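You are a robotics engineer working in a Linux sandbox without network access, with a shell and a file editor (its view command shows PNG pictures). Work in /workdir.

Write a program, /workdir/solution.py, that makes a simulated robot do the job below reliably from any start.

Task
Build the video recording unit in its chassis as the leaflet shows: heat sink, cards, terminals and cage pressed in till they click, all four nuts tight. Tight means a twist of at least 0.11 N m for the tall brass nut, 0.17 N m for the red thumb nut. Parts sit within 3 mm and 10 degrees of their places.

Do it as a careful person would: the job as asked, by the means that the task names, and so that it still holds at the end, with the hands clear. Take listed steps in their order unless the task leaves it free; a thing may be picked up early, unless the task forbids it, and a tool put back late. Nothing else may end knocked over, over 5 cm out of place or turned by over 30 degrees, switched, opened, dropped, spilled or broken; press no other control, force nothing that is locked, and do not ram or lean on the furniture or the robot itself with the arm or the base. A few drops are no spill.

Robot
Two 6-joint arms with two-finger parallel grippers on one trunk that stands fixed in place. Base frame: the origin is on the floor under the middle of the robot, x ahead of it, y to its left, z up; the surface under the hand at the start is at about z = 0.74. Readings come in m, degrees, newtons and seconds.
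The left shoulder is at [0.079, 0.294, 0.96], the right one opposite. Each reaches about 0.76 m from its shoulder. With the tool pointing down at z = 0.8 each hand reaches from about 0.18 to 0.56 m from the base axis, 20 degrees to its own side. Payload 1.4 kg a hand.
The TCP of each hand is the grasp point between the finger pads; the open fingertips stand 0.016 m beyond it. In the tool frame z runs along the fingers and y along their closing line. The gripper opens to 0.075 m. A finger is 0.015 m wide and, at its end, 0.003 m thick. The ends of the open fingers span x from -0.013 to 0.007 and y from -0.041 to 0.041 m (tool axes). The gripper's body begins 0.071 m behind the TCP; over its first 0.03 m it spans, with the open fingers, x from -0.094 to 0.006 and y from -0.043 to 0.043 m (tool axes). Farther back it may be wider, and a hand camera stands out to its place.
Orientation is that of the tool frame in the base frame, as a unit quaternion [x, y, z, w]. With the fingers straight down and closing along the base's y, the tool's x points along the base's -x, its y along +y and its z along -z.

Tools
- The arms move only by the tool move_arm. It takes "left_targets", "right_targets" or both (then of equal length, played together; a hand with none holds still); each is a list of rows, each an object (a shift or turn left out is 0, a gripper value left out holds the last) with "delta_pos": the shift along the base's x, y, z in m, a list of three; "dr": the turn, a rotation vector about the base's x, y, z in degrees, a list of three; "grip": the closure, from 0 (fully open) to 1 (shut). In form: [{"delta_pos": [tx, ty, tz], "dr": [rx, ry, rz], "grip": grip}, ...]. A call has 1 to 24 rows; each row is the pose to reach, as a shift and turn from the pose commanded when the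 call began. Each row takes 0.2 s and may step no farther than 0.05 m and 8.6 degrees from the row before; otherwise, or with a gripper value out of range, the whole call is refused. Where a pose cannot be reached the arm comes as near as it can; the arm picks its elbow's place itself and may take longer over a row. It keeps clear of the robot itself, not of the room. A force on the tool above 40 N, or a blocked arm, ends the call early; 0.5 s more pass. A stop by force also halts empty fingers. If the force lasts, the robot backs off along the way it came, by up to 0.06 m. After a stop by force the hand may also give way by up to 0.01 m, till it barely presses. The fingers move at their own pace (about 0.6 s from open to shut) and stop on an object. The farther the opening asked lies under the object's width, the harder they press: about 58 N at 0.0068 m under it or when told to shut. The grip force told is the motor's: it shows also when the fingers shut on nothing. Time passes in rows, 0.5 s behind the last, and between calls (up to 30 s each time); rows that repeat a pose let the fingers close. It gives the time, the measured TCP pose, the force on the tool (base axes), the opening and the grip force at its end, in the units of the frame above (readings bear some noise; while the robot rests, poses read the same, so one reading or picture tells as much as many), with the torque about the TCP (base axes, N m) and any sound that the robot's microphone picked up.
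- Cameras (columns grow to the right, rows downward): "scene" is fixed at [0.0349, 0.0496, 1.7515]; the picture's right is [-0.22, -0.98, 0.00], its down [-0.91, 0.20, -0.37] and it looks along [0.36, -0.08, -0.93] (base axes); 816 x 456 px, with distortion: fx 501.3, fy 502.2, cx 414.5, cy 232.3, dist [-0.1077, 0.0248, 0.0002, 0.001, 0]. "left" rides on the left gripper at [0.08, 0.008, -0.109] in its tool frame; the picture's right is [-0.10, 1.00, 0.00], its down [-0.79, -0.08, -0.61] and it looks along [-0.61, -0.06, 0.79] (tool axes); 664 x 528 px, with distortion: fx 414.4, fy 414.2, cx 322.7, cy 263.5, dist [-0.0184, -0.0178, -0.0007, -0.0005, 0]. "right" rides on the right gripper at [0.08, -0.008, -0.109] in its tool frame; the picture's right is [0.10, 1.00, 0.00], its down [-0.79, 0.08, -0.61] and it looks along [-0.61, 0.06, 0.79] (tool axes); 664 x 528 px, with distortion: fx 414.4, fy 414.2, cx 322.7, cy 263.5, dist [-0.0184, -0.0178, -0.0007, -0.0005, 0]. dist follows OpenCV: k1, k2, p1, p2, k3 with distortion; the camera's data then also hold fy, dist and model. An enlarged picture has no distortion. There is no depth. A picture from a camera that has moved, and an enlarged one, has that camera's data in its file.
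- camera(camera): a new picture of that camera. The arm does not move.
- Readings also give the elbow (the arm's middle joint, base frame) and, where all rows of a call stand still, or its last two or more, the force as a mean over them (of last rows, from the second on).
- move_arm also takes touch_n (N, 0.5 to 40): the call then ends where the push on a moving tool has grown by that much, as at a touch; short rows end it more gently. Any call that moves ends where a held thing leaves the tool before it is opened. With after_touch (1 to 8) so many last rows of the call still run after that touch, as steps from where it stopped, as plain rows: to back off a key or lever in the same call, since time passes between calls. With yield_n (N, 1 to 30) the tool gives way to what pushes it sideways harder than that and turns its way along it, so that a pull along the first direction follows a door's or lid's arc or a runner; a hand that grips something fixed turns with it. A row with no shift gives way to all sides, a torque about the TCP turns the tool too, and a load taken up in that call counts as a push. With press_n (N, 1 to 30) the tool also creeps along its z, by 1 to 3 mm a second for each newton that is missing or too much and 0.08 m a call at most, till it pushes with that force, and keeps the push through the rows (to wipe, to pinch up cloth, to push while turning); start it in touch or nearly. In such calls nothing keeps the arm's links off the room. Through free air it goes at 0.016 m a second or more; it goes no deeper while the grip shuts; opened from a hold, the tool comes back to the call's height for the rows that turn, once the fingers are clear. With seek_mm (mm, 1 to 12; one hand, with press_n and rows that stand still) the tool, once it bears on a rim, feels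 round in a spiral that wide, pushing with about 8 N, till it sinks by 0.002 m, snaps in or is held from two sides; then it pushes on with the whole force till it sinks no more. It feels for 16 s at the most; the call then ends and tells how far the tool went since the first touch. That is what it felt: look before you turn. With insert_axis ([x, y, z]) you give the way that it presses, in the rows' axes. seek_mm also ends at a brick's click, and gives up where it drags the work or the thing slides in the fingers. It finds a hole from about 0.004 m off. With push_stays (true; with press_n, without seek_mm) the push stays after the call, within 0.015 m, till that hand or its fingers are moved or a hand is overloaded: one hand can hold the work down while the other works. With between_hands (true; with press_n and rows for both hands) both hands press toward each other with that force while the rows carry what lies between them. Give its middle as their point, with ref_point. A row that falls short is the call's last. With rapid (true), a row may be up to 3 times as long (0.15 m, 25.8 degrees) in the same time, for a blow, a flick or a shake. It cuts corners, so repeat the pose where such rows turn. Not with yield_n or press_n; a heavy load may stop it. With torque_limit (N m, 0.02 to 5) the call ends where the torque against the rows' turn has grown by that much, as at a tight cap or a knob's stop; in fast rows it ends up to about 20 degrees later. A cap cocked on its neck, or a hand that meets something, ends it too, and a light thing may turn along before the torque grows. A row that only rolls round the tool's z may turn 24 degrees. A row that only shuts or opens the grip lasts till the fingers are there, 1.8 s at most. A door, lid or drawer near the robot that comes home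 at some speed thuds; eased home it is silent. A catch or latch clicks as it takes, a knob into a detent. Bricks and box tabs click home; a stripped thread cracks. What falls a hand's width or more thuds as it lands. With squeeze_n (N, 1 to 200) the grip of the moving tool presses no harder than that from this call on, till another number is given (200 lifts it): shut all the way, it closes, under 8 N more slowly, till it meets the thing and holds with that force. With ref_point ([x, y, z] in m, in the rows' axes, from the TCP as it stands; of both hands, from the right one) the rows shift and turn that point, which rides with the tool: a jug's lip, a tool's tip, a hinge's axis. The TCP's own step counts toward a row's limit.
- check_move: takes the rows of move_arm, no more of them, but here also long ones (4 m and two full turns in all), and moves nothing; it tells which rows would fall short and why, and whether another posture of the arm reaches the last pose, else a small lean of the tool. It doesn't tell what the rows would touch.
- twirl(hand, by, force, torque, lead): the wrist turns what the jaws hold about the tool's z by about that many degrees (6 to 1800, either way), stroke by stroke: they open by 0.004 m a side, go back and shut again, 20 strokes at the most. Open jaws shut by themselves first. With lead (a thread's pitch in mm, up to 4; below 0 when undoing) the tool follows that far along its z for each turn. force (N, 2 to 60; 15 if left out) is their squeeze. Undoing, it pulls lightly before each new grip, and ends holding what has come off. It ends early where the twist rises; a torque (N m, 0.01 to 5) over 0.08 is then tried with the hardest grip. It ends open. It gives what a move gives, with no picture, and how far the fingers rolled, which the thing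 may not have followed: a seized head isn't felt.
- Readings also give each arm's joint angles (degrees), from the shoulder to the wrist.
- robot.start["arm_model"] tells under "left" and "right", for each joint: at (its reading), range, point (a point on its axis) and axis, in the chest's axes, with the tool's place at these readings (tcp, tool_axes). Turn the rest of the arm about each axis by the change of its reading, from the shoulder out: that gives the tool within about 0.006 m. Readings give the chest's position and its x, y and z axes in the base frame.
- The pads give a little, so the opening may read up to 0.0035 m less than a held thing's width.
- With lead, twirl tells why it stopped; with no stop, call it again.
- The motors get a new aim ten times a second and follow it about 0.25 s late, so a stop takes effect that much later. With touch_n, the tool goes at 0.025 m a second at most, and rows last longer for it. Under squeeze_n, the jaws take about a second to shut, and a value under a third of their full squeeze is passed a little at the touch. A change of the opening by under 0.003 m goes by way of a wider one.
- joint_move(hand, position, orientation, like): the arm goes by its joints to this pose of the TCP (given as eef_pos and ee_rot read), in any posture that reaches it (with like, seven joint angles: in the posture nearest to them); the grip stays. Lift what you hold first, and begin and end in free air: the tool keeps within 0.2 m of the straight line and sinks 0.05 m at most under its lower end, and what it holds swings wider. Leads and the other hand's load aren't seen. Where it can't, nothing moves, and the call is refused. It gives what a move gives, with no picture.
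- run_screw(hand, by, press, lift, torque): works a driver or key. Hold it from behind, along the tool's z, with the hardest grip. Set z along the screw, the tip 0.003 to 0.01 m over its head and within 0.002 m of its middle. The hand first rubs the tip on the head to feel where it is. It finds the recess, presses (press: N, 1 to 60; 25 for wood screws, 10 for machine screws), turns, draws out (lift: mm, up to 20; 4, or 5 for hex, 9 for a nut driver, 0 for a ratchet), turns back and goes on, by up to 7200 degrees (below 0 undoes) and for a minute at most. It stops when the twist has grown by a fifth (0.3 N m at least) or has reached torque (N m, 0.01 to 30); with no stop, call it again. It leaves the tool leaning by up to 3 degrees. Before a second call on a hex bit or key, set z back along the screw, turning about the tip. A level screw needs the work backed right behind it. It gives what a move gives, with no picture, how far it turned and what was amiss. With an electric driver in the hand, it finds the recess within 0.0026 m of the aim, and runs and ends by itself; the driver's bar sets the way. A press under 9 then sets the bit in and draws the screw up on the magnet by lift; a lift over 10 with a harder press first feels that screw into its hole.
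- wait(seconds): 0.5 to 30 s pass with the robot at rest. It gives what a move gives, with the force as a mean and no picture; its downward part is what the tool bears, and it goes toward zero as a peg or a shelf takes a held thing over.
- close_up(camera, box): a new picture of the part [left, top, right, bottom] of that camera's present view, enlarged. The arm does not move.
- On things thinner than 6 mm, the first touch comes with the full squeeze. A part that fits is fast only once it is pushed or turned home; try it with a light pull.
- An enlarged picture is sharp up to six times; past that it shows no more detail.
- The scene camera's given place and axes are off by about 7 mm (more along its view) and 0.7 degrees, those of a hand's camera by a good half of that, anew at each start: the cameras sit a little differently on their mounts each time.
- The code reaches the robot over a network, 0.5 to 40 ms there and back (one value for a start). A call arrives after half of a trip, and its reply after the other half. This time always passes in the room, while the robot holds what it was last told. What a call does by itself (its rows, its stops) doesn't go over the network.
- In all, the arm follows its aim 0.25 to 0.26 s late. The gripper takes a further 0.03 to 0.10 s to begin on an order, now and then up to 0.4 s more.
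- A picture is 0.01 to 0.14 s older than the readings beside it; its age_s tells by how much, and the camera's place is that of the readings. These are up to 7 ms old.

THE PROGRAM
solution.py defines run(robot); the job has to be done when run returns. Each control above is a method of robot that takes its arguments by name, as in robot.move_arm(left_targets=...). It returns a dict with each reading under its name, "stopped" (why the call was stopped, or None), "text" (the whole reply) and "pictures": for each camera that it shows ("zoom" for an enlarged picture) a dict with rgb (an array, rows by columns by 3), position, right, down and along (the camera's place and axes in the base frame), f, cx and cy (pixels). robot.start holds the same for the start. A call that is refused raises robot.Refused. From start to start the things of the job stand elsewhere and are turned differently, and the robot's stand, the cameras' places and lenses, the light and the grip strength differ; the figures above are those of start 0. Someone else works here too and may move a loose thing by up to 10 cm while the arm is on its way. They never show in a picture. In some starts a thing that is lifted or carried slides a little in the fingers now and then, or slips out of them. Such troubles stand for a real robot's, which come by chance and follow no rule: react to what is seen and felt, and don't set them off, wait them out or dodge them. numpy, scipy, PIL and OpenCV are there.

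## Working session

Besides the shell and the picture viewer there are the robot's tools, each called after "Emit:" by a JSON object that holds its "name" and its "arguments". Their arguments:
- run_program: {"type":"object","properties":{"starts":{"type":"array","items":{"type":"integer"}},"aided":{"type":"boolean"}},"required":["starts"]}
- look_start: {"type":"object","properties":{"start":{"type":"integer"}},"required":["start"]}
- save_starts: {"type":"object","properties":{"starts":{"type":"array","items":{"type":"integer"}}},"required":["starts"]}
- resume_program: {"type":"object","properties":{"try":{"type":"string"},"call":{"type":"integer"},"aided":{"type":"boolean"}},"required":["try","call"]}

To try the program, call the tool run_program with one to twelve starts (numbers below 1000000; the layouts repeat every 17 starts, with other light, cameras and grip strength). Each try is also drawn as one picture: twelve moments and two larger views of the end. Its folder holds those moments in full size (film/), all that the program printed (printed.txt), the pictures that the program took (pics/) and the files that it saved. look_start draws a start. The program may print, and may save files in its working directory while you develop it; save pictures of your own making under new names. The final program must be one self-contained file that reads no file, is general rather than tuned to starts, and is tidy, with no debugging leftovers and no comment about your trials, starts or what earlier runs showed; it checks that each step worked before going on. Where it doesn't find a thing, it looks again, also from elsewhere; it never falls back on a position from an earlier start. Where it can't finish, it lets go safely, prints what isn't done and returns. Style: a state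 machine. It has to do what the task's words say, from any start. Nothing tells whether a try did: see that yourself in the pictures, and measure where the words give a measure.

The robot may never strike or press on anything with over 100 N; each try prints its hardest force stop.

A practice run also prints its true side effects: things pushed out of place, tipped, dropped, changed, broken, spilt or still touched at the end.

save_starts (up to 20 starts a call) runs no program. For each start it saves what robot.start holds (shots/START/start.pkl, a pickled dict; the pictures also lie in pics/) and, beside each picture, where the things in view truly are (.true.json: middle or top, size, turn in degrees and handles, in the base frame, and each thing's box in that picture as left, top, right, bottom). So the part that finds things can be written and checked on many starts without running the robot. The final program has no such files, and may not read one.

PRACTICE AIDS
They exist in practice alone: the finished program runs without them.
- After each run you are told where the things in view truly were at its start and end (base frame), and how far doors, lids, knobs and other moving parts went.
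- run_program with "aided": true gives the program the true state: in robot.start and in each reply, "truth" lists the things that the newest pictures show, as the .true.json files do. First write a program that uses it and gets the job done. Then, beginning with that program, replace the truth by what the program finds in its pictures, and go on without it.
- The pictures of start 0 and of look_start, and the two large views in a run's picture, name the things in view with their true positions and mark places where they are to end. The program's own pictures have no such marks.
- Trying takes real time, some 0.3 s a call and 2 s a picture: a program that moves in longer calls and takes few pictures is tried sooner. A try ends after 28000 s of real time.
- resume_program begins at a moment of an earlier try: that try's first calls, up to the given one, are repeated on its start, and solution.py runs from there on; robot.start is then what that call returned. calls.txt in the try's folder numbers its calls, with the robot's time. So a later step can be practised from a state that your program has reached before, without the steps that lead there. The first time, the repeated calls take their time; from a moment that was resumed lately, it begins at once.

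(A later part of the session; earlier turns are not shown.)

```bash
cd /workdir && cat src/a_geometry.py src/b_models.py
```

```text
"""Builds the video recording unit with two soft arms and their hand cameras.

Lengths are in millimetres and angles in degrees. The world frame has its origin on the mat under the middle of
the chassis. Every part is modelled as it sits in the finished unit, with its origin in the middle of its foot.
"""
import copy
import enum
import functools
import itertools

import cv2
import numpy as np
from scipy import sparse
from scipy.linalg import block_diag
from scipy.spatial import ConvexHull
from scipy.spatial.transform import Rotation

cv2.setNumThreads(1)

# ---------------------------------------------------------------------------------------------------- geometry

X, Y, Z = np.eye(3)
SIDES = {"left": 1, "right": -1}


def unit(v):
    return np.asarray(v, float) / max(np.linalg.norm(v), 1e-12)


def spin(vector):
    """Rotation matrix of a rotation vector in degrees."""
    return cv2.Rodrigues(np.radians(np.asarray(vector, float)))[0]


def spin_of(R):
    """Rotation vector in degrees of a rotation matrix."""
    return Rotation.from_matrix(R[:3, :3]).as_rotvec(degrees=True)


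def angle(a, b):
    return float(np.degrees(np.arccos(np.clip(unit(a) @ unit(b), -1, 1))))


def pose(p=(0, 0, 0), R=None):
    T = np.eye(4)
    T[:3, 3] = p
    if R is not None:
        T[:3, :3] = R
    return T


def inv(T):
    return pose(-T[:3, :3].T @ T[:3, 3], T[:3, :3].T)


def apply(T, points):
    return np.asarray(points) @ T[:3, :3].T + T[:3, 3]


def shifted(T, d):
    return pose(T[:3, 3] + d, T[:3, :3])


def turned(T, vector, about):
    """The pose T after a turn by a world rotation vector about a world point."""
    R = spin(vector)
    return pose(about + R @ (T[:3, 3] - about), R @ T[:3, :3])


def blend(A, B, s, point=(0, 0, 0)):
    """The pose a share s of the way from A to B, with the given point of the body moving straight."""
    R = spin(s * spin_of(B[:3, :3] @ A[:3, :3].T)) @ A[:3, :3]
    return pose((1 - s) * apply(A, point) + s * apply(B, point) - R @ point, R)


def gap(A, B, point=(0, 0, 0)):
    """Distance of a body point and angle between two poses."""
    return (float(np.linalg.norm(apply(A, point) - apply(B, point))),
            float(np.linalg.norm(spin_of(A[:3, :3] @ B[:3, :3].T))))


def swing(a, b):
    """The smallest rotation vector that turns direction a into direction b."""
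    axis = np.cross(a, b)
    if np.linalg.norm(axis) < 1e-9:
        axis = np.cross(a, X if abs(unit(a)[0]) < 0.9 else Y)
    return unit(axis) * angle(a, b)


class Solid:
    """A convex piece of a model, with the lines on it that a camera may see."""

    def __init__(self, corners, colour, lines=(), barrel=None):
        self.corners = np.array(corners, float)
        self.colour = colour
        self.lines = [np.array(line, float) for line in lines]
        self.barrel = barrel
        planes = ConvexHull(self.corners).equations
        self.planes = planes[np.sort(np.unique(planes.round(5) + 0.0, axis=0, return_index=True)[1])]

    def depth(self, points):
        """Signed distance of points from the solid, negative inside."""
        return (points @ self.planes[:, :3].T + self.planes[:, 3]).max(-1)

    def moved(self, T):
        return Solid(apply(T, self.corners), self.colour, [apply(T, line) for line in self.lines],
                     self.barrel and (apply(T, self.barrel[0]), self.barrel[1]))

    def ridges(self):
        """The straight edges of the hull."""
        on = np.abs(self.corners @ self.planes[:, :3].T + self.planes[:, 3]) < 1e-3
        return [self.corners[[i, j]] for i, j in itertools.combinations(range(len(on)), 2)
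                if (on[i] & on[j]).sum() >= 2]


def box(x, y, z, colour, drawn=True):
    corners = np.array(list(itertools.product(x, y, z)), float)
    lines = [corners[[i, i + bit]] for i in range(8) for bit in (1, 2, 4) if not i & bit]
    return Solid(corners, colour, lines if drawn else ())


def span(middle, length):
    return middle - length / 2, middle + length / 2


def ring(centre, radius, axis=2, count=32):
    a = np.linspace(0, 2 * np.pi, count + 1)
    return np.asarray(centre) + radius * np.roll(np.c_[0 * a, np.cos(a), np.sin(a)], axis, 1)


def barrel(foot, radius, length, colour, axis=2):
    ends = np.array([foot, foot + length * np.eye(3)[axis]], float)
    corners = np.vstack([ring(e, radius, axis, 12)[:-1] for e in ends])
    return Solid(corners, colour, [ring(e, radius, axis) for e in ends], (ends, radius))


def patch(x, y, z):
    """The outline of an upright or level rectangle; one of the three ranges is a single number."""
    corners = np.array(list(itertools.product(*map(np.atleast_1d, (x, y, z)))), float)
    return corners[[0, 1, 3, 2, 0]]


def socket(middle, opening, z, wall, chamfer, colour):
    """Four walls round an opening whose mouth is chamfered."""
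    section = [(0, z[0]), (wall, z[0]), (wall, z[1]), (chamfer, z[1]), (0, z[1] - chamfer)]
    solids = []
    for axis, sign in itertools.product((0, 1), (-1, 1)):
        def rail(out, height, extra):
            ends = np.tile([*middle, height], (2, 1)).astype(float)
            ends[:, axis] += sign * (opening[axis] / 2 + out)
            ends[:, 1 - axis] += span(0, opening[1 - axis] + 2 * extra)
            return ends

        lines = [rail(out, height, out) for out, height in section]
        lines += [np.array([lines[1][axis ^ (sign > 0)], lines[2][axis ^ (sign > 0)]])]
        solids.append(Solid(np.vstack([rail(*s, wall) for s in section]), colour, lines))
    return solids


def along(lines, step):
    """Evenly spaced points on polylines, with their tangents."""
    points, tangents = [np.zeros((0, 3))], [np.zeros((0, 3))]
    for line in lines:
        d = np.diff(line, axis=0)
        length = np.linalg.norm(d, axis=1)
        run = np.r_[0, np.cumsum(length)]
        count = max(int(round(run[-1] / step)), 1 if len(line) == 2 else 8)
        s = (np.arange(count) + 0.5) / count * run[-1]
        k = np.searchsorted(run, s) - 1
        tangents.append(d[k] / length[k, None])
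        points.append(line[k] + tangents[-1] * (s - run[k])[:, None])
    return np.vstack(points), np.vstack(tangents)


class Model:
    """A rigid thing made of convex solids, with marks (polylines) drawn and paints (solids) laid on it."""

    def __init__(self, solids, marks=(), step=1.5, halo=0.8, paints=()):
        self.solids, self.step, self.halo, self.paints = solids, step, halo, paints
        self.planes = np.vstack([s.planes for s in solids]).astype(np.float32)
        self.first = np.cumsum([0] + [len(s.planes) for s in solids])[:-1]
        self.corners = np.vstack([s.corners for s in solids])
        self.low, self.high = self.corners.min(0), self.corners.max(0)
        self.middle = (self.low + self.high) / 2
        self.radius = float(np.linalg.norm(self.corners - self.middle, axis=1).max())
        self.marks = marks
        self._edges = None

    def skin(self):
        """Points along all ridges."""
        return np.vstack([self.corners, along([r for s in self.solids for r in s.ridges()], 4.0)[0]])

    def balls(self):
        """The middle and the radius of each solid."""
        middles = [(s.corners.min(0) + s.corners.max(0)) / 2 for s in self.solids]
        return np.array(middles), np.array([np.linalg.norm(s.corners - m, axis=1).max() for s, m in zip(self.solids, middles)])

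    def depths(self, points):
        points = np.asarray(points, np.float32)
        return np.maximum.reduceat(points @ self.planes[:, :3].T + self.planes[:, 3], self.first, axis=1)

    def depth(self, points):
        return self.depths(points).min(1)

    def edges(self):
        """Points and tangents on the creases, colour borders and marks."""
        if self._edges is None:
            p, t = along([line for s in self.solids for line in s.lines], self.step)
            u = np.cross(t, np.where(np.abs(t[:, 2:]) > 0.9, X, Z))
            u /= np.linalg.norm(u, axis=1, keepdims=True)
            v = np.cross(t, u)
            colours = np.unique([s.colour for s in self.solids], return_inverse=True)[1]
            around = []
            for a, b in ((1, 1), (1, -1), (-1, -1), (-1, 1)):
                d = self.depths(p + 0.45 * (a * u + b * v))
                around.append(np.where(d.min(1) < 0, colours[d.argmin(1)], -1))
            around = np.array(around)
            flush = ((around == np.roll(around, 1, 0)).sum(0) == 2) & ((around < 0).sum(0) == 2)
            keep = (around < 0).any(0) & ~flush
            keep &= self._first_of_its_place(p)
            mp, mt = along(self.marks, self.step)
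            self._edges = np.vstack([p[keep], mp]), np.vstack([t[keep], mt])
        return self._edges

    @staticmethod
    def _first_of_its_place(points):
        keep = np.zeros(len(points), bool)
        keep[np.unique(points.round(1) + 0.0, axis=0, return_index=True)[1]] = True
        return keep

    def outline(self, eye):
        """The edges, with the flanks of round solids as seen from the eye (model frame)."""
        lines = []
        for s in self.solids:
            if s.barrel:
                ends, radius = s.barrel
                side = radius * unit(np.cross(ends[1] - ends[0], eye - ends[0]))
                lines += [ends + side, ends - side]
        p, t = along(lines, self.step)
        return np.vstack([self.edges()[0], p]), np.vstack([self.edges()[1], t])

    def entry(self, eye, points, grow=0.0):
        """For each ray from the eye to a point and each solid: the share of the way at which it enters (or inf)."""
        start = (self.planes[:, :3] @ eye + self.planes[:, 3] - grow).astype(np.float32)
        rate = np.asarray(points - eye, np.float32) @ self.planes[:, :3].T
        with np.errstate(divide="ignore", invalid="ignore"):
            cross = -start / rate
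        enter = np.maximum.reduceat(np.where(rate < 0, cross, 0), self.first, axis=1)
        leave = np.minimum.reduceat(np.where(rate >= 0, cross, np.inf), self.first, axis=1)
        return np.where(enter < leave, enter, np.inf)

    def hides(self, eye, points, grow=-0.12):
        return self.entry(eye, points, grow).min(1) < 1

    def colours_seen(self, eye, points):
        """The colour at which each ray from the eye through a point meets the model; empty where it misses."""
        entries = self.entry(eye, points)
        share = entries.min(1)
        names = np.array([s.colour for s in self.solids], "U8")[entries.argmin(1)]
        hits = eye + np.minimum(share, 9)[:, None] * (points - eye)
        for paint in self.paints:
            names[paint.depth(hits) < 0] = paint.colour
        return np.where(np.isfinite(share), names, "")

# ------------------------------------------------------------------------------------------------------ models

TABLE_Z, TABLE_FRONT = -10.0, -295.0
MAT = ((-254.3, 92.9), (-325.8, 291.5))
FLOOR_Z, BOARD_Z, PCB = 6.0, 10.0, 1.6
BOARD_AT = np.array([10.0, 35.0, BOARD_Z])
STUDS = ((30.0, -5.0), (-24.0, 75.0))
STUD_TOP = 21.0
POSTS = ((53.0, -24.5), (-53.0, -24.5))
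SHOULDER_Z, POST_TOP = 82.0, 95.0
LID_Z, LID_HEIGHT = 20.0, 66.0


def at(x, y, z):
    return np.array([x, y, z], float)


def block(middle, size, z, colour, drawn=True):
    return box(span(middle[0], size[0]), span(middle[1], size[1]), z, colour, drawn)


def fence(middle, size, wall, z, colour):
    """Four plain walls of the given outer size."""
    (x, y), (a, b) = middle, size
    return [solid for s in (-0.5, 0.5) for solid in (block((x + s * (a - wall), y), (wall, b), z, colour),
                                                     block((x, y + s * (b - wall)), (a - 2 * wall, wall), z, colour))]


def chassis_solids():
    floor = (FLOOR_Z, BOARD_Z)
    solids = [block((0, 0), (125, 185), (0, FLOOR_Z), "grey")]
    solids += fence((0, 0), (130, 190), 2.5, (0, 24.5), "black") + fence((0, 0), (146, 206), 7.7, (0, 6), "wood")
    for x, y in STUDS:
        solids += [barrel(at(x, y, FLOOR_Z), 3.8, 4, "brass"), barrel(at(x, y, BOARD_Z), 1.9, STUD_TOP - BOARD_Z - 1, "brass")]
    for x, y in POSTS:
        solids += [barrel(at(x, y, FLOOR_Z), 4.35, SHOULDER_Z - FLOOR_Z, "steel"),
                   barrel(at(x, y, SHOULDER_Z), 2.4, POST_TOP - SHOULDER_Z - 1, "steel")]
    for x, y in ((50, 79), (48, 41), (6, 35), (-30, -9), (-30, 29)):
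        solids.append(barrel(at(x, y, FLOOR_Z), 3.8, floor[1] - floor[0], "black"))
    for s in (-1, 1):
        solids += [block((0, -60 + 29.1 * s), (60, 2.6), (FLOOR_Z, 15), "black"),
                   block((56.15 * s, -60), (2.6, 40), (FLOOR_Z, 15), "black")]
    solids += socket((-48, 40), (11.8, 41.7), (FLOOR_Z, 20), 2.1, 1.7, "black")
    return solids + socket((-58, 40), (4.4, 41.7), (FLOOR_Z, 19.7), 2.1, 1.7, "black")


HOLDERS = {
    "power card": ((-170, 262.8), (43.8, 3.8), 10), "terminal a": ((-170, 202.8), (8.6, 24.5), 5),
    "terminal b": ((-170, 137.8), (8.6, 24.5), 5), "coin cell": ((-170, 77.8), (21.8, 5), 10),
    "fan": ((-132, 17.8), (11.8, 41.8), 6), "filter": ((-195, 17.8), (4.8, 41.8), 14),
    "memory card": ((-75, 167.8), (3.8, 55.8), 10), "disk a": ((-160, -157.2), (101.8, 16.8), 9.5),
    "disk b": ((-160, -222.2), (101.8, 16.8), 9.5)}


def holder_solids():
    solids = [block((32, y), (70, 6), (0, 7.7), "wood") for y in (199.8, 259.8)]
    for middle, opening, height in HOLDERS.values():
        solids += fence(middle, np.add(opening, 9.2), 4.6, (0, height), "wood")
    return solids


def board_model():
    def slot(middle, outer, top, colour):
        return socket(middle, np.subtract(outer, 5.2), (PCB, top), 2.6, 1.5, colour)

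    solids = [block((0, 0), (94, 108), (0, PCB), "pcb"), block((-4, 4), (24, 24), (PCB, 2.5), "steel"),
              block((-3, -24), (7.5, 12), (PCB, 14.7), "yellow")]
    solids += [block((x, -24), (5.25, 12), (PCB, 14.7), "black") for x in (-9.375, 3.375)]
    solids += slot((-38, -8), (8.4, 60.4), 8.7, "white") + slot((10, 42), (48.4, 8.4), 8.6, "black")
    solids += slot((-16, -40), (26, 9), 8.7, "black") + slot((-4, 4), (38.2, 38.2), 4.6, "black")
    solids += slot((36, 22), (11.3, 27.4), 7.4, "green") + slot((36, -10), (11.3, 27.4), 7.4, "green")
    chips = ((41, 46, 6, 6), (39, -42, 8, 10), (22, 12, 6, 10), (22, -6, 6, 8), (16, -22, 6, 8), (16, 29.5, 10, 7),
             (0, 29.5, 6, 7), (-16, 29.5, 8, 7), (-28, -0.5, 4, 19), (-38, -46, 10, 6))
    solids += [block(c[:2], c[2:], (PCB, 2.05), "black") for c in chips]
    return Model(solids, [ring(at(x, y, BOARD_Z + PCB) - BOARD_AT, r) for x, y in STUDS for r in (2.6, 5.1)])


def terminal_model():
    places = 4.52 * np.arange(-2, 3)
    return Model([block((0, 0), (9.85, 23.8), (6, 18.1), "green"), block((0, 0), (6, 22), (0, 6), "green")],
                 [ring(at(0, y, 18.2), 1.5, 2, 16) for y in places]
                 + [patch(x, span(y, 2.8), (8.2, 12.2)) for y in places for x in (-5, 5)], 0.6,
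                 paints=[barrel(at(0, y, 17.5), 1.5, 1, "steel") for y in places]
                 + [block((0, y), (11, 2.8), (8.2, 12.2), "black") for y in places])


def cage_model():
    solids = [block((0, 0), (108, 54), (0, 2.3), "teal"), block((0, 0), (44, 3.8), (2.3, 40), "teal")]
    return Model(solids + [s for y in (-16, 16) for s in socket((0, y), (102.2, 16.6), (2.3, 22), 2.8, 1.5, "teal")])


def lid_model():
    under, plate = SHOULDER_Z - LID_Z, LID_HEIGHT + 4
    solids = fence((0, 0), (137, 197), 2, (0, under), "black")
    solids += [block((0, 0), (137, 197), (under, LID_HEIGHT), "black"), block((0, 0), (28, 89.6), (LID_HEIGHT, plate), "steel")]
    solids += [block((6.3 * k, 0), (2.8, 89.6), (plate, 83), "steel") for k in range(-2, 3)]
    return Model(solids, [ring(at(x, y, LID_HEIGHT), 3.1) for x, y in POSTS], 2.0)


CHASSIS = Model(chassis_solids(), step=2.0)
FIXTURES = Model(holder_solids())
KIT = Model(CHASSIS.solids + FIXTURES.solids + [box(*MAT, (TABLE_Z, 0), "mat")], step=2.0)
SURROUNDINGS = Model([box((-55, 300), (312, 700), (TABLE_Z, 55), "tray"), box((-270, 90), (-700, -352), (TABLE_Z, 45), "tray"),
                      box((95, 400), (-700, -300), (TABLE_Z, 40), "cloth"),
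                      Solid([(x, y, z) for x, z in ((100, TABLE_Z), (175, 260), (260, TABLE_Z)) for y in (-200, 200)], "paper")])
TRUNK = Model([box((-200, 145), (-380, 380), (500, 841), "trunk")]
              + [barrel(at(60, y, 500), 78, 530, "trunk") for y in (-300, 300)])
TRUNK_SEEN = Model([box((-200, 138), (-360, 360), (700, 835), "trunk")])
MODELS = {
    "board": board_model(),
    "brass nut": Model([barrel(at(0, 0, 0), 5.5, 13, "brass"), barrel(at(0, 0, 13), 7.75, 9, "brass")],
                       [ring(at(0, 0, z), 2.35) for z in (0, 22)], 0.6),
    "coin cell": Model([barrel(at(0, -1.6, 10), 10, 3.2, "steel", 1)], step=0.7),
    "heat sink": Model([block((0, 0), (32, 32), (0, 4.3), "steel")]
                       + [block((0, 30 * (k / 7 - 0.5)), (32, 2), (4.3, 18.3), "steel") for k in range(8)], step=1.0),
    "power card": Model([block((0, 0), (42, 2), (0, 32), "red"), block((0, 0), (16, 10), (10.8, 28.8), "yellow")]
                        + [block((x, 0), (6, 4.7), (10.8, 28.8), "black") for x in (-15, 15)], step=0.7),
    "memory card": Model([block((0, 0), (2, 54), (0, 28), "blue")]
                         + [block((0, 12.7 * (k - 1.5)), (4.4, 10), (10, 25), "black") for k in range(4)], step=1.0),
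    "terminal": terminal_model(),
    "fan": Model([block((0, 0), (9.5, 39.7), (0.15, 39.85), "black")],
                 [ring(at(x, 0, 20), r, 0) for x in (-4.85, 4.85) for r in (7.8, 18.5)], 1.0,
                 paints=[barrel(at(-6, 0, 20), 7.8, 12, "white", 0)]),
    "filter": Model([block((0, 0), (3, 40), (0, 56), "blue")], [patch(x, span(0, 34.5), (3, 42)) for x in (-1.5, 1.5)], 1.0,
                    paints=[block((0, 0), (4, 34.5), (3, 42), "steel")]),
    "cage": cage_model(),
    "disk": Model([block((0, 0), (100, 15), (0, 70), "black")], paints=[block((0, 0), (94, 16), (3, 67), "label")]),
    "lid": lid_model(),
    "red nut": Model([barrel(at(0, 0, 0), 5.8, 5, "red"), barrel(at(0, 0, 5), 11.8, 9, "red")],
                     [ring(at(0, 0, z), 2.85) for z in (0, 14)], 0.6)}

# The finger's sections from its tip back: z, the x of its slanted edge and its thickness.
FINGER = ((16, -5.2, 2.8), (0.5, -18.7, 5.4), (-11, -31.5, 7.4), (-34, -60, 17), (-47, -94, 23.5), (-68, -94, 23.5))
FINGER_FRONT, WIDEST = 6.0, 75.0


def finger_solids(width):
    return [Solid([(x, sign * (width / 2 + y), z) for z, back, thick in pair for x in (FINGER_FRONT, back) for y in (0, thick)],
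                  "hand") for sign in (-1, 1) for pair in zip(FINGER, FINGER[1:])]


def body_solids(side):
    eye = 8 * SIDES[side]
    cube = at(86, eye, -116) + np.array(list(itertools.product((-11.5, 11.5), repeat=3))) @ spin(37.6 * Y)
    return [box((-94, 6), (-43, 43), (-86, -56), "hand"), box((-94, -70), (-20, 20), (-112, -86), "hand"),
            barrel(at(-44, 0, -205), 30, 120, "hand"), box((-15, 80), span(eye, 11), (-122, -110), "hand"),
            Solid(cube, "hand")]


@functools.lru_cache(64)
def hand_cover(width):
    """What the hand hides from its own camera."""
    return Model(finger_solids(width) + [box((-94, 6), (-43 - width / 4, 43 + width / 4), (-86, -54), "hand")], halo=1.0)


def finger_outlines(width):
    """The lines that bound both fingers in the picture of their own camera."""
    lines = ([(-5.13, 0, 16), (-18.66, 0, 0.5), (-38.18, 1.96, -17), (-60.14, 0.16, -34)],
             [(6, 2.81, 15.36), (6, 7.41, -11.11), (6, 16.43, -33)], [(6, 2, 16), (6, 0, 16), (-5.13, 0, 16)])
    marks = [(np.array(line) + width / 2 * Y) * (1, sign, 1) for line in lines for sign in (-1, 1)]
    return Model([box((-1, 1), (-1, 1), (40, 41), "hand", False)], marks, 0.8)
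```

```bash
cd /workdir && cat src/c_vision.py src/d_kinematics.py src/e_world.py
```

```text
# ------------------------------------------------------------------------------------------------------ vision

EDGE_CONTRAST, EDGE_BIAS = 0.02, 0.25
DIRECTIONS = 8
HAND_SIZE, HAND_FOCUS, HAND_CENTRE = np.array([664, 528]), 414.4, np.array([322.7, 263.5])


# Each colour is a mixture: weight, then mean and spread of red less green, blue less green and brightness.
# All are logarithms, taken relative to the mat as the same camera shows it.
PALETTE = {
    "mat": [(1, 0, 0, -.02, .04, .03, .2)],
    "table": [(1, .56, -.03, .06, .04, .05, .22)],
    "wood": [(.25, .35, -.13, -.64, .14, .09, .44), (.75, .54, -.08, -.02, .04, .05, .32)],
    "green": [(.41, -.08, -.31, -.85, .14, .06, .34), (.59, -.03, -.21, 0, .06, .07, .24)],
    "pcb": [(.19, .08, .03, -.29, .13, .09, .45), (.81, -.31, -.2, -.54, .12, .06, .25)],
    "brass": [(.17, .76, -1.04, -.95, .07, .25, .29), (.44, .62, -.78, -.46, .04, .1, .34),
              (.07, .47, -.53, .46, .07, .11, .21), (.32, .25, -.89, -.96, .09, .19, .25)],
    "yellow": [(.79, .53, -.72, .14, .03, .2, .28), (.21, .67, -.86, -.86, .11, .18, .36)],
    "red": [(.29, .99, .21, .08, .2, .03, .24), (.26, 1.13, -.05, -.93, .24, .07, .34), (.45, 1.43, .13, -.33, .1, .05, .23)],
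    "teal": [(.3, -.33, .11, -1.08, .09, .06, .29), (.39, -.57, .26, -1.24, .12, .05, .33), (.31, -.21, .26, -.22, .17, .03, .28)],
    "blue": [(1, 0, .63, -.47, .13, .14, .38)],
    "steel": [(.16, .52, -.07, -.39, .06, .08, .31), (.62, .35, .2, -.13, .04, .05, .57), (.22, .14, .03, -.34, .15, .05, .3)],
    "black": [(.4, .29, .08, -1.09, .15, .09, .48), (.6, .37, .24, -.57, .03, .04, .31)],
    "white": [(1, .34, .15, .08, .06, .06, .44)],
    "label": [(.73, .31, .08, -.27, .1, .07, .29), (.13, .53, .13, -.55, .1, .21, .34), (.14, 1, .69, -.92, .1, .09, .23)]}
COLOURS = list(PALETTE)
TINT_LOW, TINT_STEP, TINT_BINS = np.float32([-1, -1.8, -2.2]), np.float32([0.04, 0.04, 0.25]), (75, 80, 14)
COLOUR_WEIGHT = 0.1


def shades(rgb):
    return np.log(np.asarray(rgb, np.float32) + 10)


@functools.cache
def odds_table():
    """For each tint and each colour: how much likelier the tint is for that colour than for the ground (-1 to 1)."""
    tints = TINT_LOW + TINT_STEP * (np.indices(TINT_BINS).reshape(3, -1).T + 0.5)
    chances = []
    for parts in map(np.array, PALETTE.values()):
        spread = np.hypot(parts[:, 4:], (0.03, 0.03, 0.1))
        far = (((tints[:, None] - parts[:, 1:4]) / spread) ** 2).sum(2)
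        chances.append((1 + far / 6) ** -4.5 @ (parts[:, 0] / spread.prod(1)))
    chances = np.array(chances).T + 0.1
    plain = chances[:, :3] @ (0.5, 0.3, 0.1) + 0.1 * chances[:, 3:].mean(1)
    return np.tanh(0.35 * np.log(chances / plain[:, None])).astype(np.float32)


def colour_odds(rgb, white):
    x = shades(rgb) - np.float32(white)
    tints = np.stack([x[..., 0] - x[..., 1], x[..., 2] - x[..., 1], x.mean(-1)], -1)
    bins = np.clip((tints - TINT_LOW) / TINT_STEP, 0, np.subtract(TINT_BINS, 1)).astype(np.int32)
    return odds_table()[np.ravel_multi_index(np.moveaxis(bins, -1, 0), TINT_BINS)]


def edge_strength(J, direction):
    """How clearly each pixel of a structure tensor lies on an edge whose normal has that angle (radians)."""
    across = J @ np.float32([np.cos(direction) ** 2, np.sin(2 * direction), np.sin(direction) ** 2])
    return across / (across + (2 * EDGE_CONTRAST) ** 2) * (across / (J[..., 0] + J[..., 2] + 1e-9)) ** 3


class View:
    """A pinhole picture. T is the pose of its camera in whatever frame the caller works in."""

    def __init__(self, picture, T=None):
        self.rgb = picture["rgb"]
        self.f, self.centre = picture["f"], np.array([picture["cx"], picture["cy"]])
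        if "dist" in picture:
            given, wanted = (np.array([[self.f, 0, self.centre[0]], [0, fy, self.centre[1]], [0, 0, 1]])
                             for fy in (picture["fy"], self.f))
            maps = cv2.initUndistortRectifyMap(given, np.asarray(picture["dist"]), None, wanted,
                                               self.rgb.shape[1::-1], cv2.CV_32FC1)
            self.rgb = cv2.remap(self.rgb, *maps, cv2.INTER_CUBIC, borderMode=cv2.BORDER_REPLICATE)
        self.size = np.array(self.rgb.shape[1::-1])
        self.told = pose(1000 * np.asarray(picture["position"]), Rotation.from_matrix(
            np.array([picture["right"], picture["down"], picture["along"]]).T).as_matrix())
        self.T = self.told if T is None else T
        self._tensors, self._planes = {}, {}

    def pixels(self, points):
        q = apply(inv(self.T), points)
        return self.centre + self.f * q[..., :2] / np.maximum(q[..., 2:], 1.0)

    def inside(self, pixels, margin=3):
        return ((pixels > margin) & (pixels < self.size - 1 - margin)).all(-1)

    def rays(self, pixels):
        d = (np.asarray(pixels, float) - self.centre) / self.f
        return np.concatenate([d, np.ones_like(d[..., :1])], -1) @ self.T[:3, :3].T

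    def on_level(self, pixels, z):
        d = self.rays(pixels)
        return self.T[:3, 3] + d * (z - self.T[2, 3]) / np.minimum(d[..., 2:], -0.05)

    def redrawn(self, R, f, size):
        """The picture as a camera in the same place would show it, with other axes, focal length and size."""
        other = copy.copy(self)
        other.T, other.f, other.size = pose(self.T[:3, 3], R), f, np.array([size, size])
        other.centre, other._tensors, other._planes = (other.size - 1) / 2, {}, {}
        source, target = (np.array([[v.f, 0, v.centre[0]], [0, v.f, v.centre[1]], [0, 0, 1]]) @ v.T[:3, :3].T
                          for v in (self, other))
        other.rgb = cv2.warpPerspective(cv2.GaussianBlur(self.rgb, (0, 0), max(0.4 * self.f / f, 0.3)),
                                        target @ np.linalg.inv(source), (size, size), borderMode=cv2.BORDER_REPLICATE)
        return other

    def smooth(self):
        return cv2.blur(self.rgb, (3, 3))

    def tensor(self, level):
        """The colour structure tensor of the picture, halved so many times."""
        if level not in self._tensors:
            image = np.log(self.rgb.astype(np.float32) + 25)
            for _ in range(level):
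                image = cv2.pyrDown(image)
            image = cv2.GaussianBlur(image, (0, 0), 0.8 if level == 0 else 0.4)
            gx, gy = (cv2.Scharr(image, cv2.CV_32F, *d, scale=1 / 32) for d in ((1, 0), (0, 1)))
            self._tensors[level] = np.dstack([(a * b).mean(2) for a, b in ((gx, gx), (gx, gy), (gy, gy))])
        return self._tensors[level]

    def edge_planes(self, level):
        """For each of some directions, how much more a pixel is an edge with that normal than its surroundings."""
        if level not in self._planes:
            planes = [edge_strength(self.tensor(level), k * np.pi / DIRECTIONS) for k in range(DIRECTIONS)]
            self._planes[level] = np.array([p - 0.5 * cv2.blur(p, (9, 9)) for p in planes])
        return self._planes[level]

    def crossings(self, pixels, normals, reach):
        """Edges met along each normal within reach pixels: their offsets and their strengths (0 to 1)."""
        level = int(np.clip(np.log2(max(reach, 1) / 6), 0, 3))
        scale = 2 ** level
        steps = np.arange(-np.ceil(reach / scale) - 1, np.ceil(reach / scale) + 1.1, 0.7)
        grid = (pixels[:, None] / scale + steps[:, None] * normals[:, None]).astype(np.float32)
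        J = cv2.remap(self.tensor(level), grid[..., 0], grid[..., 1], cv2.INTER_CUBIC)
        nx, ny = normals[:, :1], normals[:, 1:]
        across = np.maximum(J[..., 0] * nx * nx + 2 * J[..., 1] * nx * ny + J[..., 2] * ny * ny, 1e-10)
        share = np.clip(across / (np.abs(J[..., 0] + J[..., 2]) + 1e-9), 0, 1)
        g = np.log(across)
        before, here, after = g[:, :-2], g[:, 1:-1], g[:, 2:]
        strength = (across / (across + EDGE_CONTRAST ** 2) * share ** 4)[:, 1:-1]
        strength = np.where((here > before) & (here >= after), strength, 0)
        offset = steps[1:-1] + 0.35 * np.clip((after - before) / np.maximum(2 * here - before - after, 1e-6), -1, 1)
        best = np.argsort(-strength, axis=1)[:, :5]
        return scale * np.take_along_axis(offset, best, 1), np.take_along_axis(strength, best, 1)


def seen_edges(model, T, view, covers=(), most=600):
    """The model's edge points and tangents (model frame) that show in a view. covers: (model, pose) in front."""
    eye = apply(inv(T), view.T[:3, 3])
    p, t = model.outline(eye)
    sight = (p - eye) / np.linalg.norm(p - eye, axis=1, keepdims=True)
    keep = view.inside(view.pixels(apply(T, p))) & (np.abs((sight * t).sum(1)) < 0.97)
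    keep &= apply(inv(view.T) @ T, p)[:, 2] > 20
    p, t = p[keep], t[keep]
    if len(p) > 3 * most:
        pick = np.random.default_rng(0).permutation(len(p))[:3 * most]
        p, t = p[pick], t[pick]
    for other, where in [(model, T), *covers]:
        if len(p):
            local = inv(where) @ T
            keep = ~other.hides(apply(local, eye), apply(local, p), -0.12 if other is model else other.halo)
            p, t = p[keep], t[keep]
    return p, t


def image_normals(view, points, tangents):
    here = view.pixels(points)
    d = view.pixels(points + 0.1 * tangents) - here
    return here, d[:, ::-1] * (1, -1) / (np.linalg.norm(d, axis=1, keepdims=True) + 1e-12)


def pixel_rates(view, points, normals, about):
    """How far each point moves along its image normal for a shift (mm) and a turn (degrees) about a point."""
    q = apply(inv(view.T), points)
    g = view.f / q[:, 2:] * np.c_[normals, -(normals * q[:, :2]).sum(1) / q[:, 2]] @ view.T[:3, :3].T
    return np.c_[g, np.radians(np.cross(points - about, g))]


def nearest_crossing(offsets, strengths, now, sigma):
    """Soft choice among the edges met: the way still to go, and how much it counts."""
    w = strengths * np.exp(-0.5 * ((offsets - now[:, None]) / sigma) ** 2)
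    total = w.sum(1)
    return (w * offsets).sum(1) / (total + 1e-9) - now, total / (total + 0.3)


def trust(shift, turn):
    """Information matrix of a pose known to so many mm and degrees (numbers or triples)."""
    return np.diag(1 / np.r_[np.broadcast_to(shift, 3), np.broadcast_to(turn, 3)].astype(float) ** 2)


class Fit:
    """A pose, the share of the model's edges found there, their number and the information on the pose:
    in all, and from the pictures alone."""

    def __init__(self, T, score=0.0, count=0, info=None, seen=None):
        self.T, self.score, self.count, self.info, self.seen = T, score, count, info, seen


def fit(model, views, T, prior, blurs=(2.0, 1.0, 0.5, 0.25), covers=(), about=None, anchor=None, most=600):
    """Pulls a model onto the edges in the views, from far (blurs, in mm) to near.

    prior is the information on the pose anchor (T if none), for shifts of and turns about the point about.
    Edges may show a little outside or inside their places, so in each view the model may seem farther or nearer.
    """
    anchor = T if anchor is None else anchor
    local = model.middle if about is None else apply(inv(T), about)
    result, farther = Fit(T, info=prior), np.zeros(len(views))
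    for blur in blurs:
        groups = []
        for k, view in enumerate(views):
            p, t = seen_edges(model, T, view, covers, most)
            if len(p) > 3:
                ray = (apply(T, p.mean(0)) - view.T[:3, 3]) * EDGE_BIAS / max(np.linalg.norm(p.std(0)), 6)
                world = apply(T, p) + farther[k] * ray
                pixels, normals = image_normals(view, world, t @ T[:3, :3].T)
                sigma = max(blur * view.f / np.median(apply(inv(view.T), world)[:, 2]), 0.7)
                groups.append((k, ray, p, pixels, normals, sigma, view.crossings(pixels, normals, 3 * sigma)))
        if not groups:
            return Fit(T, info=prior)
        for _ in range(5):
            centre, found = apply(T, local), []
            H = block_diag(prior, np.eye(len(views)))
            b = -H @ np.r_[centre - apply(anchor, local), spin_of(T[:3, :3] @ anchor[:3, :3].T), farther]
            for k, ray, p, pixels, normals, sigma, (offsets, strengths) in groups:
                world = apply(T, p) + farther[k] * ray
                now = ((views[k].pixels(world) - pixels) * normals).sum(1)
                way, weight = nearest_crossing(offsets, strengths, now, sigma)
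                J = pixel_rates(views[k], world, normals, centre + farther[k] * ray)
                J = np.c_[J, np.outer(J[:, :3] @ ray, np.arange(len(views)) == k)]
                w = weight / (1.5 * sigma) ** 2 * min(1.0, 150 / len(p))
                H += J.T @ (J * w[:, None])
                b += J.T @ (w * way)
                found.append((strengths * np.exp(-0.5 * ((offsets - now[:, None]) / (1.3 * sigma)) ** 2)).max(1))
            step = 1.3 * np.linalg.solve(H, b)
            T, farther = shifted(turned(T, step[3:6], centre), step[:3]), farther + step[6:]
        found, info = np.concatenate(found), H[:6, :6] - H[:6, 6:] @ np.linalg.solve(H[6:, 6:], H[6:, :6])
        result = Fit(T, float(found.mean()), len(found), info, info - prior)
    return result


def evidence(model, found, view, covers):
    """How much speaks for a fit: its score, weighed by the length of the edges that it explains."""
    points = apply(found.T, seen_edges(model, found.T, view, covers, 2000)[0])
    cell = max(1.5, model.radius / 30) * view.f / np.linalg.norm(apply(found.T, model.middle) - view.T[:3, 3])
    return len(np.unique(np.round(view.pixels(points) / cell), axis=0)) * (found.score - 0.3)


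def slide(model, view, poses, reach, cell, covers=(), most=250):
    """Slides each pose across the picture by up to reach mm, in steps of about cell mm: [(score, pose)], best first."""
    depth = apply(inv(view.T) @ poses[0], model.middle)[2]
    level = int(np.clip(np.round(np.log2(cell * view.f / depth)), 0, 4))
    scale = 2 ** level
    r = int(np.ceil(reach * view.f / depth / scale))
    planes = np.pad(view.edge_planes(level), ((0, 0), (r + 1, r + 1), (r + 1, r + 1)))
    windows = np.lib.stride_tricks.sliding_window_view(planes, (2 * r + 1, 2 * r + 1), (1, 2))
    results = []
    for T in poses:
        p, t = seen_edges(model, T, view, covers, most)
        if len(p) < 12:
            continue
        pixels, normals = image_normals(view, apply(T, p), t @ T[:3, :3].T)
        direction = np.round(np.arctan2(normals[:, 1], normals[:, 0]) / np.pi * DIRECTIONS).astype(int) % DIRECTIONS
        u, v = np.round(pixels / scale).astype(int).T + 1
        weight = np.bincount(direction)[direction] ** -0.4
        scores = np.tensordot((weight / weight.sum()).astype(np.float32), windows[direction, v, u], 1)
        dv, du = np.unravel_index(scores.argmax(), scores.shape)
        way = view.T[:3, :3] @ [du - r, dv - r, 0] * scale * np.median(apply(inv(view.T) @ T, p)[:, 2]) / view.f
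        results.append((float(scores.max()), shifted(T, way)))
    return sorted(results, key=lambda item: -item[0])

# -------------------------------------------------------------------------------------------------- kinematics

SHOULDER, SHOULDER_OUT, UPPER, FORE, WRIST = np.array([60.0, 300.0, 960.0]), 20.0, 264.0, 252.24, 74.0
FLANGE = np.array([-44.0, 0.0, -166.3])
JOINT_LOW = np.array([-115.0, -80.0, 16.0, -69.0, -82.0, -112.0])
JOINT_HIGH = np.array([115.0, 110.0, 145.0, 97.0, 82.0, 112.0])
DOWN = np.diag([-1.0, 1.0, -1.0])
TRUNK_ZONE = (162.0, 852.0)


def chain(side, q):
    """The tool's pose and each joint's point and axis (base frame) for joint angles: waist, shoulder, elbow,
    wrist pitch, wrist yaw and roll."""
    q = np.radians(q)
    out, across = np.array([np.cos(q[0]), np.sin(q[0]), 0]), np.array([-np.sin(q[0]), np.cos(q[0]), 0])
    lean = np.cumsum(q[1:4])[:, None]
    links = np.sin(lean) * out + np.cos(lean) * Z
    base = SHOULDER * (1, SIDES[side], 1)
    points = np.cumsum([base, SHOULDER_OUT * out, *(links * [[UPPER], [FORE], [WRIST]]), 0 * Z], axis=0)
    hinge = np.cos(lean[2]) * out - np.sin(lean[2]) * Z
    z, sideways = np.cos(q[4]) * links[2] + np.sin(q[4]) * across, np.cos(q[4]) * across - np.sin(q[4]) * links[2]
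    R = np.array([np.cos(q[5]) * hinge + np.sin(q[5]) * sideways, np.cos(q[5]) * sideways - np.sin(q[5]) * hinge, z]).T
    return pose(points[4] - R @ FLANGE, R), points, np.array([Z, across, across, across, -hinge, z])


def forward(side, q):
    """The rotations and places (base frame) of the tool for a stack of joint angles."""
    lean = np.cumsum(q[:, 1:4], 1)
    R = Rotation.from_euler("ZY", np.c_[q[:, 0], lean[:, 2]], degrees=True)
    R = (R * Rotation.from_euler("XZ", q[:, 4:] * (-1, 1), degrees=True)).as_matrix()
    out, up = (f(np.radians(lean)) @ (UPPER, FORE, WRIST) for f in (np.sin, np.cos))
    wrist = np.c_[(out + SHOULDER_OUT)[:, None] * np.c_[np.cos(np.radians(q[:, 0])), np.sin(np.radians(q[:, 0]))], up]
    return R, SHOULDER * (1, SIDES[side], 1) + wrist - R @ FLANGE


def trunk_room(side, q):
    """For a stack of postures: how far the hand stays from the zone that the robot keeps free round its trunk."""
    R, p = map(np.float32, forward(side, q))
    points, corners = hand_outline(side)
    room = (R[:, 0] @ corners.T).min(1) + p[:, 0] - TRUNK_ZONE[0]
    near = room < 20
    x, z = (R[near, k] @ points.T + p[near, k, None] for k in (0, 2))
    room[near] = np.maximum(x - TRUNK_ZONE[0], z - TRUNK_ZONE[1]).min(1)
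    return room


@functools.cache
def hand_outline(side):
    """Points along the ridges of the hand, and those of them that span its hull."""
    ridges = [ridge for solid in finger_solids(WIDEST) + body_solids(side) for ridge in solid.ridges()]
    points = np.vstack([*ridges, along(ridges, 15)[0]])
    points = np.float32(points[np.unique(np.floor(points / 14), axis=0, return_index=True)[1]])
    return points, points[ConvexHull(points).vertices]


def joints(side, T):
    """Joint angles for tool poses (base frame; one or a stack). Out of reach, the elbow's angle is 0."""
    x, z = T[..., :3, 0], T[..., :3, 2]
    w = T[..., :3, 3] + T[..., :3, :3] @ FLANGE - SHOULDER * (1, SIDES[side], 1)
    waist = np.arctan2(w[..., 1], w[..., 0])
    c, s = np.cos(waist), np.sin(waist)
    yaw = np.arcsin(np.clip(c * z[..., 1] - s * z[..., 0], -1, 1))
    lean = np.arctan2(c * z[..., 0] + s * z[..., 1], z[..., 2]) % (2 * np.pi)
    u = np.hypot(w[..., 0], w[..., 1]) - SHOULDER_OUT - WRIST * np.sin(lean)
    v = w[..., 2] - WRIST * np.cos(lean)
    elbow = np.arccos(np.clip((u * u + v * v - UPPER ** 2 - FORE ** 2) / (2 * UPPER * FORE), -1, 1))
    shoulder = np.arctan2(u, v) - np.arctan2(FORE * np.sin(elbow), UPPER + FORE * np.cos(elbow))
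    x_out, x_across = c * x[..., 0] + s * x[..., 1], c * x[..., 1] - s * x[..., 0]
    roll = np.arctan2(np.cos(yaw) * x_across - np.sin(yaw) * (np.sin(lean) * x_out + np.cos(lean) * x[..., 2]),
                      np.cos(lean) * x_out - np.sin(lean) * x[..., 2])
    return np.degrees(np.stack([waist, shoulder, elbow, lean - shoulder - elbow, yaw, roll], -1))


def leeway(q):
    """Degrees by which the joint nearest to its limit stays inside it."""
    return np.minimum(q - JOINT_LOW, JOINT_HIGH - q).min(-1)


def jacobian(side, q, point=None):
    """Shift (mm) of the TCP or another point of the tool, and turn (degrees), for a degree of each joint."""
    T, points, axes = chain(side, q)
    return np.vstack([np.radians(np.cross(axes, (T[:3, 3] if point is None else point) - points)).T, axes.T])

# ------------------------------------------------------------------------------------------------- free space

GRID_LOW, GRID_SIZE = np.array([-620, -700]), np.array([960, 1400])
RINGS = (0, 1, 2, 3, 5, 8, 12, 18)
HERE = np.eye(4)


def stamp(heights, model, T):
    """Raises a height map (tenths of a mm, one cell for each mm) to the top of a model."""
    for solid in model.solids:
        corners = apply(T, solid.corners)[:, :2] - GRID_LOW
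        low, high = (np.clip(np.round(v).astype(int), 0, GRID_SIZE) for v in (corners.min(0), corners.max(0) + 1))
        x, y = np.ogrid[low[0]:high[0], low[1]:high[1]]
        top, bottom = np.full((x.size, y.size), 1e3), -1e3
        for a, b, c, d in solid.planes @ inv(T):
            level = -(a * (x + GRID_LOW[0]) + b * (y + GRID_LOW[1]) + d - 0.3 * np.hypot(a, b))
            if c >= -1e-6:
                top = np.minimum(top, level / max(c, 1e-6))
            else:
                bottom = np.maximum(bottom, level / c)
        window = heights[low[0]:high[0], low[1]:high[1]]
        window[:] = np.maximum(window, np.where(top > bottom, 10 * top, -1e4))


@functools.cache
def bare_heights():
    heights = np.full(GRID_SIZE, 10 * TABLE_Z, np.int16)
    heights[:int(TABLE_FRONT) - GRID_LOW[0] - 15] = -2000
    stamp(heights, KIT, HERE)
    stamp(heights, SURROUNDINGS, HERE)
    return heights


def ground(points):
    """The height of the mat or the table at these places."""
    x, y = np.asarray(points)[..., 0], np.asarray(points)[..., 1]
    return np.where((x > MAT[0][0]) & (x < MAT[0][1]) & (y > MAT[1][0]) & (y < MAT[1][1]), 0.0, TABLE_Z)


class Relief:
    """The highest thing within each of some distances from every place on the table."""

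    def __init__(self, things, alone=False):
        heights = np.zeros(GRID_SIZE, np.int16) if alone else bare_heights().copy()
        for model, T in things:
            stamp(heights, model, T)
        levels = [heights]
        for r in range(1, RINGS[-1] + 1):
            heights = cv2.dilate(heights, cv2.getStructuringElement((cv2.MORPH_CROSS, cv2.MORPH_RECT)[r % 2], (3, 3)))
            if r in RINGS:
                levels.append(heights)
        self.levels = cv2.merge(levels).reshape(-1, len(RINGS))

    @staticmethod
    def cells(points):
        x, y = (np.clip(points[..., k] + (0.5 - GRID_LOW[k]), 0, GRID_SIZE[k] - 1).astype(np.int32) for k in (0, 1))
        return x * GRID_SIZE[1] + y

    def height(self, points, ring=0):
        return self.levels[self.cells(points), ring] / 10

    def clearance(self, points):
        """How far points are from the nearest thing, up to the widest ring; negative under a surface."""
        over = points[..., 2:].astype(np.float32) - np.float32(0.1) * self.levels.take(self.cells(points), 0)
        nearest = np.minimum(over[..., 0], RINGS[-1])
        for k in range(1, len(RINGS)):
            nearest = np.minimum(nearest, np.maximum(over[..., k], RINGS[k - 1] + 0.5))
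        return nearest

    def room(self, poses, shell):
        """The least clearance, beyond their allowances, of a shell's points at each of a stack of poses."""
        result = [np.zeros(0)]
        count = max(60000 // len(shell), 1)
        for k in range(0, len(poses), count):
            T = np.asarray(poses[k:k + count], np.float32)
            points = shell[:, :3] @ T[:, :3, :3].transpose(0, 2, 1) + T[:, None, :3, 3]
            result.append((self.clearance(points) - shell[:, 3]).min(1))
        return np.concatenate(result)

    def shows(self, eye, points):
        """Whether points are in plain sight from the eye."""
        way = eye - points
        probes = points + np.arange(12, 160, 7)[:, None, None] * way
        return (self.height(probes, 2) < probes[..., 2]).all(0)


def surface(solids, spacing):
    """Points spread over the faces of solids."""
    points = []
    for solid in solids:
        for a, b, c in solid.corners[ConvexHull(solid.corners).simplices]:
            n = int(2 * max(np.linalg.norm(b - a), np.linalg.norm(c - a)) / spacing) + 1
            u, v = np.array([(i, j) for i in range(n + 1) for j in range(n + 1 - i)]).T[..., None] / n
            points.append(a + u * (b - a) + v * (c - a))
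    ridges = along([ridge for solid in solids for ridge in solid.ridges()], spacing)[0]
    points = np.vstack([ridges, *points])
    first = np.unique(np.floor(points / spacing), axis=0, return_index=True)[1]
    return np.vstack([solid.corners for solid in solids] + [points[first]])


def shell_of(points, allowance):
    return np.c_[points, np.broadcast_to(allowance, len(points))].astype(np.float32)


@functools.cache
def hand_parts(side, rough):
    """Points on one finger and on the rest of the hand, each with the clearance that it needs at the least."""
    finger, body = finger_solids(0)[len(FINGER) - 1:], body_solids(side)
    if rough:
        points = [np.unique(np.vstack([s.corners for s in solids]), axis=0) for solids in (finger[:4], body[:1] + body[3:])]
        points[0] = np.vstack([points[0], along([r for s in finger[:4] for r in s.ridges() if np.ptp(r[:, 2]) > 1], 9)[0]])
    else:
        points = [np.vstack([surface(finger[:2], 3), surface(finger[2:], 7)]), surface(body, 9)]
    return [shell_of(p, np.interp(-p[:, 2], (-16, 0, 15, 60, 200), (0, 0.3, 1.5, 3.5, 6))) for p in points]


def hand_shell(side, width, rough=False):
    finger, body = hand_parts(side, rough)
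    finger = finger + np.float32([0, width / 2, 0, 0])
    return np.vstack([finger, finger * np.float32([1, -1, 1, 1]), body])
```

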